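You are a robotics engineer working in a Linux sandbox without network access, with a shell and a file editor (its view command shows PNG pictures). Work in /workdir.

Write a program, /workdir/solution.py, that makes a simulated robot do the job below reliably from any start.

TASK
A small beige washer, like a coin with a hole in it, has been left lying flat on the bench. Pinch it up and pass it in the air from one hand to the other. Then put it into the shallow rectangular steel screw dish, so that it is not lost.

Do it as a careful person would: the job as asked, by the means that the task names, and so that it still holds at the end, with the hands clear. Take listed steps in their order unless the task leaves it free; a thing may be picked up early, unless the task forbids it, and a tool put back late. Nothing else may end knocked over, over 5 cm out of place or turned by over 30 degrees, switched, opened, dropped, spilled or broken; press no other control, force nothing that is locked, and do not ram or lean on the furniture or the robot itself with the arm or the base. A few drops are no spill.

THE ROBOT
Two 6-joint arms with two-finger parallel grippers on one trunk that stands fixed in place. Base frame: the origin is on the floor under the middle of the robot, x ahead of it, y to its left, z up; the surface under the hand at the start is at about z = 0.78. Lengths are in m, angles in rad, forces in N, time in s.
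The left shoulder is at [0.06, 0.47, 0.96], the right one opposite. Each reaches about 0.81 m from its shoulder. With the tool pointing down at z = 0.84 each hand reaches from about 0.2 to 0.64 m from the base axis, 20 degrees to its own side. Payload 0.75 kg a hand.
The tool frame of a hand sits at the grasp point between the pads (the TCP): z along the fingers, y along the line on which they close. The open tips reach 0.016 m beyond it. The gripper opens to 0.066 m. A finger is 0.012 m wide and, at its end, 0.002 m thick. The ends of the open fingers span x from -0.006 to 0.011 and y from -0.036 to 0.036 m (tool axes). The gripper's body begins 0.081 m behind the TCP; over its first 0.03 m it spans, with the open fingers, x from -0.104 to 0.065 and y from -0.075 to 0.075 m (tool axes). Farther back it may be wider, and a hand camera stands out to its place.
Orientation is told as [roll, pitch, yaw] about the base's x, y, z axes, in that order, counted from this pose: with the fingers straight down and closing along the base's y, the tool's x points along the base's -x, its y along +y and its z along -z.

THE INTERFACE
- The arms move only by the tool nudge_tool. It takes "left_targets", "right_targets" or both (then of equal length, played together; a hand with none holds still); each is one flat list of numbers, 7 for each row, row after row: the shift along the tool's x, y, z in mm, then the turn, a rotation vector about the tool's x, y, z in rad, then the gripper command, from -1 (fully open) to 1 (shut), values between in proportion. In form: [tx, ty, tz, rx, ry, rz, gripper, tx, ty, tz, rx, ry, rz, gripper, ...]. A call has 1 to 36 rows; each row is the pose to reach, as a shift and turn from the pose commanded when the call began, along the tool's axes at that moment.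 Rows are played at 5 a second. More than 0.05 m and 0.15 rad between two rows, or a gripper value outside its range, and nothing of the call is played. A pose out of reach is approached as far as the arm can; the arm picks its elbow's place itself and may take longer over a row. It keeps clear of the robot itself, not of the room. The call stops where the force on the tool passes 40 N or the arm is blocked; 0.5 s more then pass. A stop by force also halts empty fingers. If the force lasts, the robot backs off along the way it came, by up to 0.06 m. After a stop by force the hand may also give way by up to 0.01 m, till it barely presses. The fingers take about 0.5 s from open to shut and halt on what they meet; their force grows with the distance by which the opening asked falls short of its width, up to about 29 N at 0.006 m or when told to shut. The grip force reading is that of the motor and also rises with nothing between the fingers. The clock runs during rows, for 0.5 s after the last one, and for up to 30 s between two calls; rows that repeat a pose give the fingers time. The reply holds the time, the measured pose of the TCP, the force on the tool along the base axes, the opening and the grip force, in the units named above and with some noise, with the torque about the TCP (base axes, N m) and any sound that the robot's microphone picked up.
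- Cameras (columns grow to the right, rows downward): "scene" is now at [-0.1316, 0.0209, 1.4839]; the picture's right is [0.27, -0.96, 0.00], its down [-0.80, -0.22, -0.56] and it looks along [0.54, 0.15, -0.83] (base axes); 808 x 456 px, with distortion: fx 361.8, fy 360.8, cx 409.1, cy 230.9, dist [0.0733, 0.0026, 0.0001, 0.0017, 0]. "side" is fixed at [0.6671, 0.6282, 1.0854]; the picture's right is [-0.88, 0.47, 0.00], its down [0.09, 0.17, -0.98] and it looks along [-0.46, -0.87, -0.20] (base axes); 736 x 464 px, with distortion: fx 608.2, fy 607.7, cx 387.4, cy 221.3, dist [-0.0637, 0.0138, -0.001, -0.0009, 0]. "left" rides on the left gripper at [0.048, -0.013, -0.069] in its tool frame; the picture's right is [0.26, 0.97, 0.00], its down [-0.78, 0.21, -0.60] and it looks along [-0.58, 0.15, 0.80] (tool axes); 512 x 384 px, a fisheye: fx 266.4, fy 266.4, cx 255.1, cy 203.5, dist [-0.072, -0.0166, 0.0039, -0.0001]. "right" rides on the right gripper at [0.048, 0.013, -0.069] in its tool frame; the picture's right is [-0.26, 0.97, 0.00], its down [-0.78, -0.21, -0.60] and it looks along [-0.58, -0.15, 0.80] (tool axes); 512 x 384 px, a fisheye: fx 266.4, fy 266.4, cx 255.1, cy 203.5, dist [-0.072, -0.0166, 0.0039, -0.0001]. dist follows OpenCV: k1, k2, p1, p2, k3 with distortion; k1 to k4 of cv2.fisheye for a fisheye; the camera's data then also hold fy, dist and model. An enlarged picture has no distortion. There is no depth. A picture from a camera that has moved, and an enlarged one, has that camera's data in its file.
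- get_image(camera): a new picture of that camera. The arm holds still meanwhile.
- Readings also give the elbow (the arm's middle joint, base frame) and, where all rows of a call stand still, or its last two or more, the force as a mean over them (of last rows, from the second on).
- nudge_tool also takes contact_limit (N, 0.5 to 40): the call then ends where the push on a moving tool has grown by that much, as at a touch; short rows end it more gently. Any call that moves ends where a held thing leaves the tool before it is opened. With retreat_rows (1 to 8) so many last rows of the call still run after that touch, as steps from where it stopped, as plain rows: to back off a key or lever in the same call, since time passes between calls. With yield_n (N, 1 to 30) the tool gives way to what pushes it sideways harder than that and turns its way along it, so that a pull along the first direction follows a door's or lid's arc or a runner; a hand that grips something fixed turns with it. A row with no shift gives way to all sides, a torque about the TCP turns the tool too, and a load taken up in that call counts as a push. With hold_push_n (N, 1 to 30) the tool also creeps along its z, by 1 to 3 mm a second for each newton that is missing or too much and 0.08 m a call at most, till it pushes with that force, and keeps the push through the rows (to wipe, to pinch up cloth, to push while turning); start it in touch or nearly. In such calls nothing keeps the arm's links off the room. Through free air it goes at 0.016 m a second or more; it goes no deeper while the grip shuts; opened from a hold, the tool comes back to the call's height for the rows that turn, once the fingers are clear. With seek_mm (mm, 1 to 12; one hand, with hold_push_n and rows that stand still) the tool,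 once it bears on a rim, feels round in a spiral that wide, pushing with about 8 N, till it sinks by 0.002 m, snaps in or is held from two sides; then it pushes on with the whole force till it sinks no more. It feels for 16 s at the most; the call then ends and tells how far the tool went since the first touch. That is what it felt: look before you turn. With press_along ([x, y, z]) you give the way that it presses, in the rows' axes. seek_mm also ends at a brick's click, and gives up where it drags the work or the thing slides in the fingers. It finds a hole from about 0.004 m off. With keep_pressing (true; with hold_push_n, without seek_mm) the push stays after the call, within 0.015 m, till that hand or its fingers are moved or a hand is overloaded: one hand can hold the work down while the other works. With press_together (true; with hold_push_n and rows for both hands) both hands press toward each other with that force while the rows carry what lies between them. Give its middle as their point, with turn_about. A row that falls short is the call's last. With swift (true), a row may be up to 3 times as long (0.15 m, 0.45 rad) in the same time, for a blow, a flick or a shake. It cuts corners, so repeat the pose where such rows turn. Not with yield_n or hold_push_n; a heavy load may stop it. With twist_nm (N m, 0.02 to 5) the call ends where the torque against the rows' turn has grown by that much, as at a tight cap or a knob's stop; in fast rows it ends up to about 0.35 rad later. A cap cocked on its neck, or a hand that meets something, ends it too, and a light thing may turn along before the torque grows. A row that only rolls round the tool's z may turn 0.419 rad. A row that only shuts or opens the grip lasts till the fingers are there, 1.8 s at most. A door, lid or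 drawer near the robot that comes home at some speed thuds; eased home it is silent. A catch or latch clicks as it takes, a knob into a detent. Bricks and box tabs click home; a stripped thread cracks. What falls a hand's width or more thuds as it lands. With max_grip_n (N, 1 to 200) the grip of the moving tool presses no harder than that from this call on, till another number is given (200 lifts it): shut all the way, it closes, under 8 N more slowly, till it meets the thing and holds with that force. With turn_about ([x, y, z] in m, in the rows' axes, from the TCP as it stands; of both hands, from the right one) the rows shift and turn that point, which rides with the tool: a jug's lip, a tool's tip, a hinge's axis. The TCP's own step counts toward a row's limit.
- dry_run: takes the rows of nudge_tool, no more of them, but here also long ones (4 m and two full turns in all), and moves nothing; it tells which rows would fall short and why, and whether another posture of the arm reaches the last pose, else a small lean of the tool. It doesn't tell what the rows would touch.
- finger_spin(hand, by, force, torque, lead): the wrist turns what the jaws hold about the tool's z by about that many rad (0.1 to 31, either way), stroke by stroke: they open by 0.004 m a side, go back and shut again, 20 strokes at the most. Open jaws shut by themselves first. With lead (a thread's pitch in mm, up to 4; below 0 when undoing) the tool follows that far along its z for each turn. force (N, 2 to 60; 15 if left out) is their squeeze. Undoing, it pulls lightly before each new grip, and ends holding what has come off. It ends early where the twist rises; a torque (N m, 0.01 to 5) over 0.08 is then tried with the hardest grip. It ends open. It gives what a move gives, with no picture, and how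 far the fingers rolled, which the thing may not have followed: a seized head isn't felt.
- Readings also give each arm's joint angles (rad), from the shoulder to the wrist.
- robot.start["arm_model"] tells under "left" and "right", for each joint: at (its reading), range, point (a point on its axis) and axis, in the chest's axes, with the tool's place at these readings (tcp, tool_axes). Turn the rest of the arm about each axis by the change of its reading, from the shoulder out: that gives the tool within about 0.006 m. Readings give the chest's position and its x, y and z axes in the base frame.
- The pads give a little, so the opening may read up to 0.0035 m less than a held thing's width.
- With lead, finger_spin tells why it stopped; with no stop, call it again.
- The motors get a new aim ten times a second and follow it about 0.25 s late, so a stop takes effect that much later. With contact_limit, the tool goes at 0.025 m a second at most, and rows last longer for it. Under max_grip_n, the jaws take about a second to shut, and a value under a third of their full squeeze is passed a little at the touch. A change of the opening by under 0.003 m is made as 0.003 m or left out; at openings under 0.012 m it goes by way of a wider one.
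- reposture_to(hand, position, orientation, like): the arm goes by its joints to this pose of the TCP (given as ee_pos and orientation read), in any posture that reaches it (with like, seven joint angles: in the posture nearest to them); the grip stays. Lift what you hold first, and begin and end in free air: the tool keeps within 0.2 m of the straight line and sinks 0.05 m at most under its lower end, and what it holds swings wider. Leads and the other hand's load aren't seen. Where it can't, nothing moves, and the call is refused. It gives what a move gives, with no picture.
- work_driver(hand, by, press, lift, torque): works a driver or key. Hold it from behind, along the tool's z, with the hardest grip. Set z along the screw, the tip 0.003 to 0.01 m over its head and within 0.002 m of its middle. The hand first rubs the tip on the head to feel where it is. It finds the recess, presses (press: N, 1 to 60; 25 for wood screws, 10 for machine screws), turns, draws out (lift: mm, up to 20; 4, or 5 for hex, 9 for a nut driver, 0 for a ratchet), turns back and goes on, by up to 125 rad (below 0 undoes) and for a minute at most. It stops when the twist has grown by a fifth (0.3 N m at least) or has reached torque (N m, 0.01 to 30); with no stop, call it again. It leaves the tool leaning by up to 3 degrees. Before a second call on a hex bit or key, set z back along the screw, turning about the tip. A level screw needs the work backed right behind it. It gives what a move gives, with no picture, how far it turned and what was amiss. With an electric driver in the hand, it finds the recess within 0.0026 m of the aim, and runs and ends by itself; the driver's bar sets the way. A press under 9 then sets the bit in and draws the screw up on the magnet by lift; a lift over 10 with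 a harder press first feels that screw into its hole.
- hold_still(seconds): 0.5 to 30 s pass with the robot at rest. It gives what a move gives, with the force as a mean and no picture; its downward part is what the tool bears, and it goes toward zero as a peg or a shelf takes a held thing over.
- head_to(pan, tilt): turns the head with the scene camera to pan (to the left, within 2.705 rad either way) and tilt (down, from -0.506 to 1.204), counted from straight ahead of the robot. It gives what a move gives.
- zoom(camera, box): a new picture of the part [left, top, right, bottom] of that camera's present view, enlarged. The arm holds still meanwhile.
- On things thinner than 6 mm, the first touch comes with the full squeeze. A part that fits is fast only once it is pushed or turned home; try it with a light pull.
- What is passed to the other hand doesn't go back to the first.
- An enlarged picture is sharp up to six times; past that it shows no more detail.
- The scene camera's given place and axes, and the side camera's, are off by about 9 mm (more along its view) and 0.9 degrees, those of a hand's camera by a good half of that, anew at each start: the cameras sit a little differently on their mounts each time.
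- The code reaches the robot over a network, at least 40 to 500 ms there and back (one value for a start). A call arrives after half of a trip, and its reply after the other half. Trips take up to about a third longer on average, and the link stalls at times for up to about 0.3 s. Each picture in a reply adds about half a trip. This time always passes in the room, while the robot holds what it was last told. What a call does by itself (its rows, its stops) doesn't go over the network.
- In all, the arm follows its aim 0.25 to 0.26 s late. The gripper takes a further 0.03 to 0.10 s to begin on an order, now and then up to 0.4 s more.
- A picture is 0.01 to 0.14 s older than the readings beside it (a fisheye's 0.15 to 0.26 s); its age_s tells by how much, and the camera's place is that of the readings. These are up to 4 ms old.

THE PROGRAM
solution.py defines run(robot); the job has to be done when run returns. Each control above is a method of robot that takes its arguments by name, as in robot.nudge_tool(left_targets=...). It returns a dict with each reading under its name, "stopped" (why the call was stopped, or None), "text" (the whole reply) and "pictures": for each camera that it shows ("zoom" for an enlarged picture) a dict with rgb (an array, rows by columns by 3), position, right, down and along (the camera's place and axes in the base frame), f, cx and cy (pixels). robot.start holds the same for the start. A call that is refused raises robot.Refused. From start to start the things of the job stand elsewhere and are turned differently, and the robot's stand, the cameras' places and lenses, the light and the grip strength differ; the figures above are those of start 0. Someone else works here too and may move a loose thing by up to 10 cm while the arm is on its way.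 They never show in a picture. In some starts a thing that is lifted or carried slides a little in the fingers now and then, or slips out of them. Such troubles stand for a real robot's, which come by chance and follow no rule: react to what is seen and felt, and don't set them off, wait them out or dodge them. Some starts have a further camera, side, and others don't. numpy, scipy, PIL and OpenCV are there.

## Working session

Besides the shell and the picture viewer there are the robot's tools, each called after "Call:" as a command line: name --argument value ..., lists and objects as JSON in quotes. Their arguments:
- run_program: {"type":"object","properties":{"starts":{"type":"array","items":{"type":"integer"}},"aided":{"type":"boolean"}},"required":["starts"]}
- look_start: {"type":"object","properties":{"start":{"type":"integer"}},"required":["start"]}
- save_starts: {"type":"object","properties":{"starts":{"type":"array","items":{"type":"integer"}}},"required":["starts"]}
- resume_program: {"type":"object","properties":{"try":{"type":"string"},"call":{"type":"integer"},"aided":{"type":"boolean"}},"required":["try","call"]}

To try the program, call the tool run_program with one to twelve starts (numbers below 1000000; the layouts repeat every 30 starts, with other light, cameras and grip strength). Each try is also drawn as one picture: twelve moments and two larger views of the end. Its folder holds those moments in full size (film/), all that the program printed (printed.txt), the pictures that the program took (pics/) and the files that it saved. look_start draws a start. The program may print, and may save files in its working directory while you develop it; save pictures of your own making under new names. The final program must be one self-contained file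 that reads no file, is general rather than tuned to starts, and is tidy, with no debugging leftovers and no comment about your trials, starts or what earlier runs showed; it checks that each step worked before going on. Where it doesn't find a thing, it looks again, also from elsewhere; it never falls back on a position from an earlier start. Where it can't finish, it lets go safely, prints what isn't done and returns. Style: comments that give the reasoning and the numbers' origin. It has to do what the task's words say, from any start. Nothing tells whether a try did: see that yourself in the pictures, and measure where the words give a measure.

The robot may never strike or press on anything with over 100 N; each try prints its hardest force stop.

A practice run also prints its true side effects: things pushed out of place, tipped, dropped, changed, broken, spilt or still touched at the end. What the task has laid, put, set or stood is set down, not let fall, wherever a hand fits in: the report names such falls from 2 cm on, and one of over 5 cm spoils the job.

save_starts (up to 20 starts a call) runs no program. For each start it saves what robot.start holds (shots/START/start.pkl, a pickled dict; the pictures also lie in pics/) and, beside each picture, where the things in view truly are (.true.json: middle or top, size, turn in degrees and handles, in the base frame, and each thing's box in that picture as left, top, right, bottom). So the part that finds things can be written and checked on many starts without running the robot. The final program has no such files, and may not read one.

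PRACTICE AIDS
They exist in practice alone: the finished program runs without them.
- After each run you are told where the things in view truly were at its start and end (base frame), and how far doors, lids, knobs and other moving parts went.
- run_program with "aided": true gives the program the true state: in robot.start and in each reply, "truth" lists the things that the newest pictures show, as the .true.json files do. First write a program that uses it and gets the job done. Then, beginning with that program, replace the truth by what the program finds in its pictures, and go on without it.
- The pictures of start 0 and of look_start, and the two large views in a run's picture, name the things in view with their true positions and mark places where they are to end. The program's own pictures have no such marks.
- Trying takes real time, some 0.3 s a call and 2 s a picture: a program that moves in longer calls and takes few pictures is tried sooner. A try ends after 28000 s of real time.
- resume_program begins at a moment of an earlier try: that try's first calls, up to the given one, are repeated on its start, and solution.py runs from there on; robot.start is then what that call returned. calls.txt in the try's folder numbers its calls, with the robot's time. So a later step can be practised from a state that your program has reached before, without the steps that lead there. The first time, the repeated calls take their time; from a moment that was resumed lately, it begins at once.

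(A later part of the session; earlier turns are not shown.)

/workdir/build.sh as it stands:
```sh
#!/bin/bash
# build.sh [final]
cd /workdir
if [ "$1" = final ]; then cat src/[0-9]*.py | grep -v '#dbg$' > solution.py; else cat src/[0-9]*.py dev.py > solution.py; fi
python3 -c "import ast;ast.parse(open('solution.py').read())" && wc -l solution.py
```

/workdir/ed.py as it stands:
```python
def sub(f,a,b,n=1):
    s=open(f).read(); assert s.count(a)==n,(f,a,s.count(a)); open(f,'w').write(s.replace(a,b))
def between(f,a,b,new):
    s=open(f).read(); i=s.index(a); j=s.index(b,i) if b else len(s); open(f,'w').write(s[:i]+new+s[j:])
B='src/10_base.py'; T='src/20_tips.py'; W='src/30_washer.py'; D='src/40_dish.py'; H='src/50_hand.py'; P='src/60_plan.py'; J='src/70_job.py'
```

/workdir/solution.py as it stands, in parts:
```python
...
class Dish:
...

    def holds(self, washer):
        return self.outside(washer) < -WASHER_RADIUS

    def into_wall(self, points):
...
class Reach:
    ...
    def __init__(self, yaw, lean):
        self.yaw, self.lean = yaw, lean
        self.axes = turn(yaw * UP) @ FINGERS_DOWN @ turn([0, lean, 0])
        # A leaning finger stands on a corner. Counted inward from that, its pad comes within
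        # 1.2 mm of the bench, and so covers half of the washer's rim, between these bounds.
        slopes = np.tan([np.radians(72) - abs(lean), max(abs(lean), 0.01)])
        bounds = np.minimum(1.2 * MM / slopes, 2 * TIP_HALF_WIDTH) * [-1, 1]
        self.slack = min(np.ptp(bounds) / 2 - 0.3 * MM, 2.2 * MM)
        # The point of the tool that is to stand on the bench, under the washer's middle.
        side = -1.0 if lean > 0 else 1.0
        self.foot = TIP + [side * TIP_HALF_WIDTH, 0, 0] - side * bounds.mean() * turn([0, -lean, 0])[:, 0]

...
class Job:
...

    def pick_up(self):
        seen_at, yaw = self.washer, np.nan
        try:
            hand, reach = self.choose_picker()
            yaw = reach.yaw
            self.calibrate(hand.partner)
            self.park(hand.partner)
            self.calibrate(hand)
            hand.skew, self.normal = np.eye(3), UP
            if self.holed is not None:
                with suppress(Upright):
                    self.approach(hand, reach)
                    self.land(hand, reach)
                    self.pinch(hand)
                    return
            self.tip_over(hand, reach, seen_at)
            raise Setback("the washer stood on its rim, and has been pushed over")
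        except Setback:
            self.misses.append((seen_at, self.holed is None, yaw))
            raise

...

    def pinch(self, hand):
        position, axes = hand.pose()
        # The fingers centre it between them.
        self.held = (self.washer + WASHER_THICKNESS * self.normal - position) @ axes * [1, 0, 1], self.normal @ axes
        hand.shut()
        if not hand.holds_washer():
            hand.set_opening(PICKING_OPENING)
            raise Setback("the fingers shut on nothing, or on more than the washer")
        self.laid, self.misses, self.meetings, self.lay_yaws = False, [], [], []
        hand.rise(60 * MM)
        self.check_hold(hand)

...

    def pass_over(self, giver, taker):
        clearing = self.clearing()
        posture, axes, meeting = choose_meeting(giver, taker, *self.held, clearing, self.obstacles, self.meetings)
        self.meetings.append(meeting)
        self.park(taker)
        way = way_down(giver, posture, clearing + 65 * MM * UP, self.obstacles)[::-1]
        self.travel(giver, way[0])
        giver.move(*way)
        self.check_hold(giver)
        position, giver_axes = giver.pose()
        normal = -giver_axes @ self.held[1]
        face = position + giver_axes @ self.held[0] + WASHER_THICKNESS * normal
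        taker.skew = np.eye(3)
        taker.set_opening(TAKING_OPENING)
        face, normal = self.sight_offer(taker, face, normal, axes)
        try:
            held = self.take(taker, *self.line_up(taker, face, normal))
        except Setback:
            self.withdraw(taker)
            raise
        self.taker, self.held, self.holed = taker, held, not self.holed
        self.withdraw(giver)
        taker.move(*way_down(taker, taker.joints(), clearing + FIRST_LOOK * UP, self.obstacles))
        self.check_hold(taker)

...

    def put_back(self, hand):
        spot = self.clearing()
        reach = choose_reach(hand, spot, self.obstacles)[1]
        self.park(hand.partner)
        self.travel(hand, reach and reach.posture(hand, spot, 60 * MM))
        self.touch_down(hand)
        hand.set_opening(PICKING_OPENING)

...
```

View /workdir/runs/036_start115/film.png

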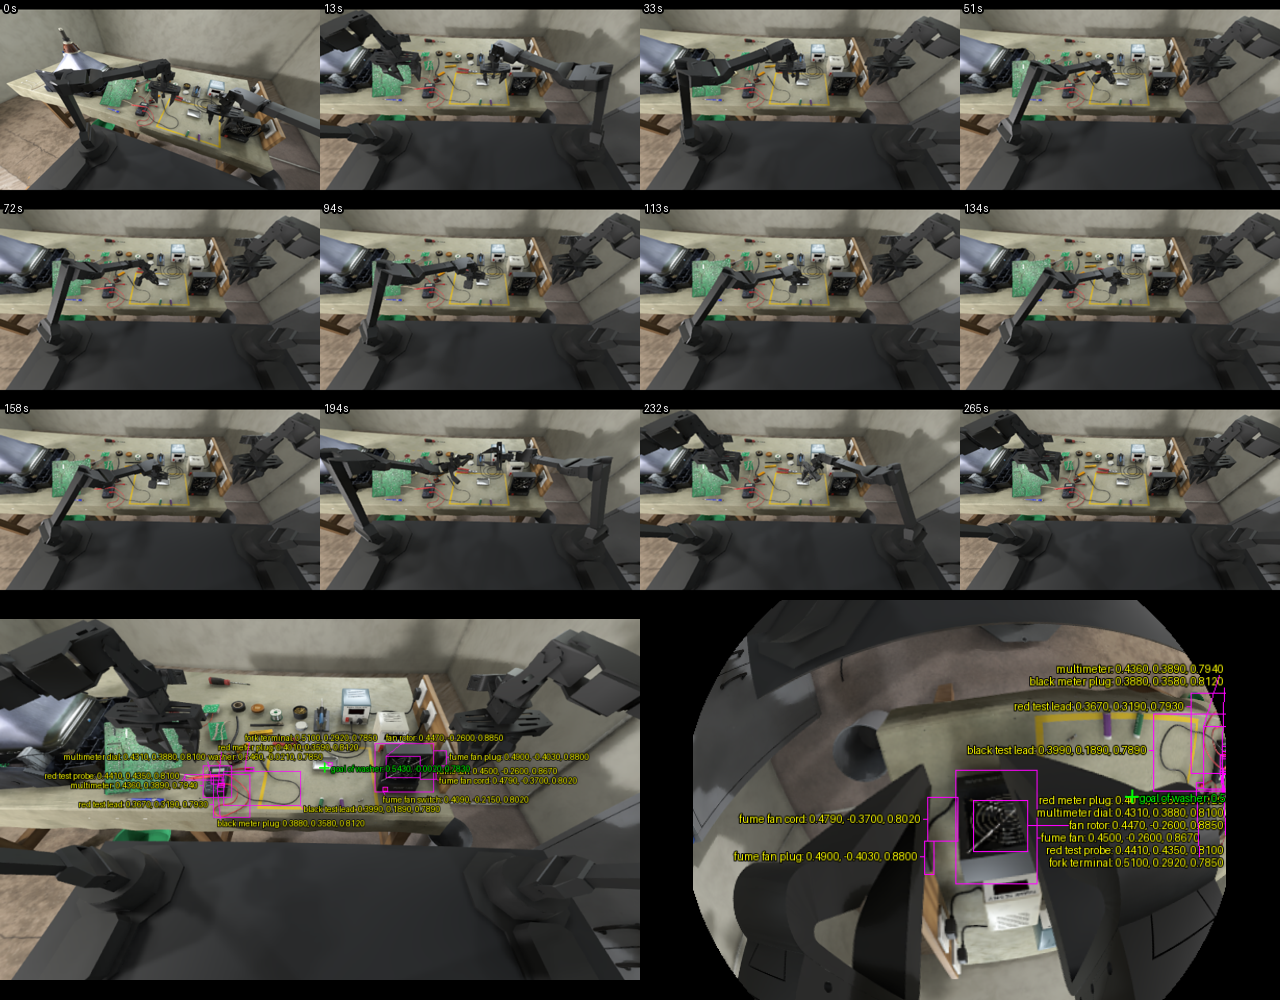

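```bash
cd /workdir && cat > e9.py <<'E'
from ed import *
sub(P, '''        self.yaw, self.lean = yaw, lean
''', '''        self.yaw = yaw
        self.lean = lean  #dbg
''')
sub(J, '''    def pick_up(self):
''', '''    def pick_up(self):
        """Pinches up the lying washer, or pushes a standing one over. A failed try is noted, not to be repeated."""
''')
sub(J, '''    def pinch(self, hand):
''', '''    def pinch(self, hand):
        """Shuts the fingers on the washer's rim and lifts it."""
''')
sub(J, '''    def pass_over(self, giver, taker):
''', '''    def pass_over(self, giver, taker):
        """The giver holds the washer out, and lets go only once the taker is seen to have it."""
''')
sub(J, '''    def put_back(self, hand):
''', '''    def put_back(self, hand):
        """Sets the washer down on free bench."""
''')
sub(D, '''    def holds(self, washer):
''', '''    def holds(self, washer):
        """Whether all of a washer with this middle is within the rim."""
''')
E
python3 e9.py; ./build.sh final; awk 'length>120 {print FILENAME": "FNR": "length}' solution.py; python3 unused.py; grep -n -i "start\b\|trial\|\brun[s ]\|try \|tries\|earlier\|open(\|pickle\|truth" solution.py | cut -c1-170; grep -c "" solution.py; python3 - <<'E'
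import re
s=open('/workdir/solution.py').read()
print(len(re.findall(r'\n\n\n\n',s)), [i for i,l in enumerate(s.split('\n'),1) if l!=l.rstrip()])
E
sed -n 1,30p solution.py
```

```text
1542 solution.py
66:# Geometry and cameras
302:    """For each cell, the share of a circle round it that edges run along."""
327:    """Places within about `doubt` of the centre where edges run along circles of these radii, best first."""
426:    """Places where a head view shows detail that an earlier one doesn't, the strongest first.
641:        model = robot.start["arm_model"][name]
642:        chest = np.array(robot.start["chest axes"]).T
643:        origin = np.array(robot.start["chest position"])
738:            start = aims[-1]
739:            motion = np.abs([self.forward(q)[2] @ (corner - start) for q in (start, (start + corner) / 2, corner)])
743:            aims += list(np.linspace(start, corner, steps + 1)[1:])
832:        whole, mounts = View(self.robot.start["pictures"][self.name], *nominal), []
852:        whole = View(self.robot.start["pictures"][self.name], *self.camera())
990:    start, ways = hand.joints(), []
992:        corners = [start, hand.within_limits(lifted(start, lift)), hand.within_limits(lifted(goal, lift)), goal]
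997:    if cost > risk(hand, start, obstacles) + 0.7 * TOUCHING:
1068:        readings = dict(robot.start)
1078:        self.misses = []      # failed tries to pick it up since the last good pinch: place, if it stood, yaw
1136:        """The yaws of the failed tries at a place, on a lying washer or on a standing one."""
1240:        """Pinches up the lying washer, or pushes a standing one over. A failed try is noted, not to be repeated."""
1501:            # the fingers may not get at it, and more tries would only shove the dish about.
1542
0 []
"""Pinches the washer off the bench, passes it to the other hand in the air and lays it in the dish.

The fingertips are millimetres and degrees from where they are read, and the washer is 18 mm
across, so the readings alone won't do. The head only tells roughly where things are. Each
hand's camera is then located against its own fingertips, and every last approach (to the
washer, to the other hand, to the dish) is steered by what that camera sees.

Lengths are in m, angles in rad, and places in the base frame unless said otherwise.
"""
from contextlib import suppress
from itertools import chain, product

import cv2
import numpy as np
from scipy import ndimage
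from scipy.optimize import least_squares
from scipy.signal import fftconvolve
from scipy.spatial.distance import cdist
from scipy.spatial.transform import Rotation

MM = 1e-3
UP = np.array([0.0, 0.0, 1.0])
SIDE = {"left": 1.0, "right": -1.0}

# ---- The robot (task sheet; finger outline measured in enlarged pictures) ----
BENCH_Z = 0.78
FULL_OPENING = 66 * MM
FINGERS_DOWN = np.diag([-1.0, 1.0, -1.0])   # the tool's axes at roll = pitch = yaw = 0
TIP = np.array([2.5, 0.0, 16.0]) * MM       # midway between the fingers' ends, tool axes
TIP_HALF_WIDTH = 5.0 * MM                   # a finger ends in a flat edge 10 mm long ...
```

```bash
cd /workdir && sed -i 's/only once the taker is seen to have it/only once the taker is found to have it/' src/70_job.py && ./build.sh final && rm -rf src_v8 && cp -r src src_v8 && cp solution.py final_v8.py && md5sum solution.py
```

```text
1542 solution.py
cab2993f7d3a918e5bd4ded025301125  solution.py
```

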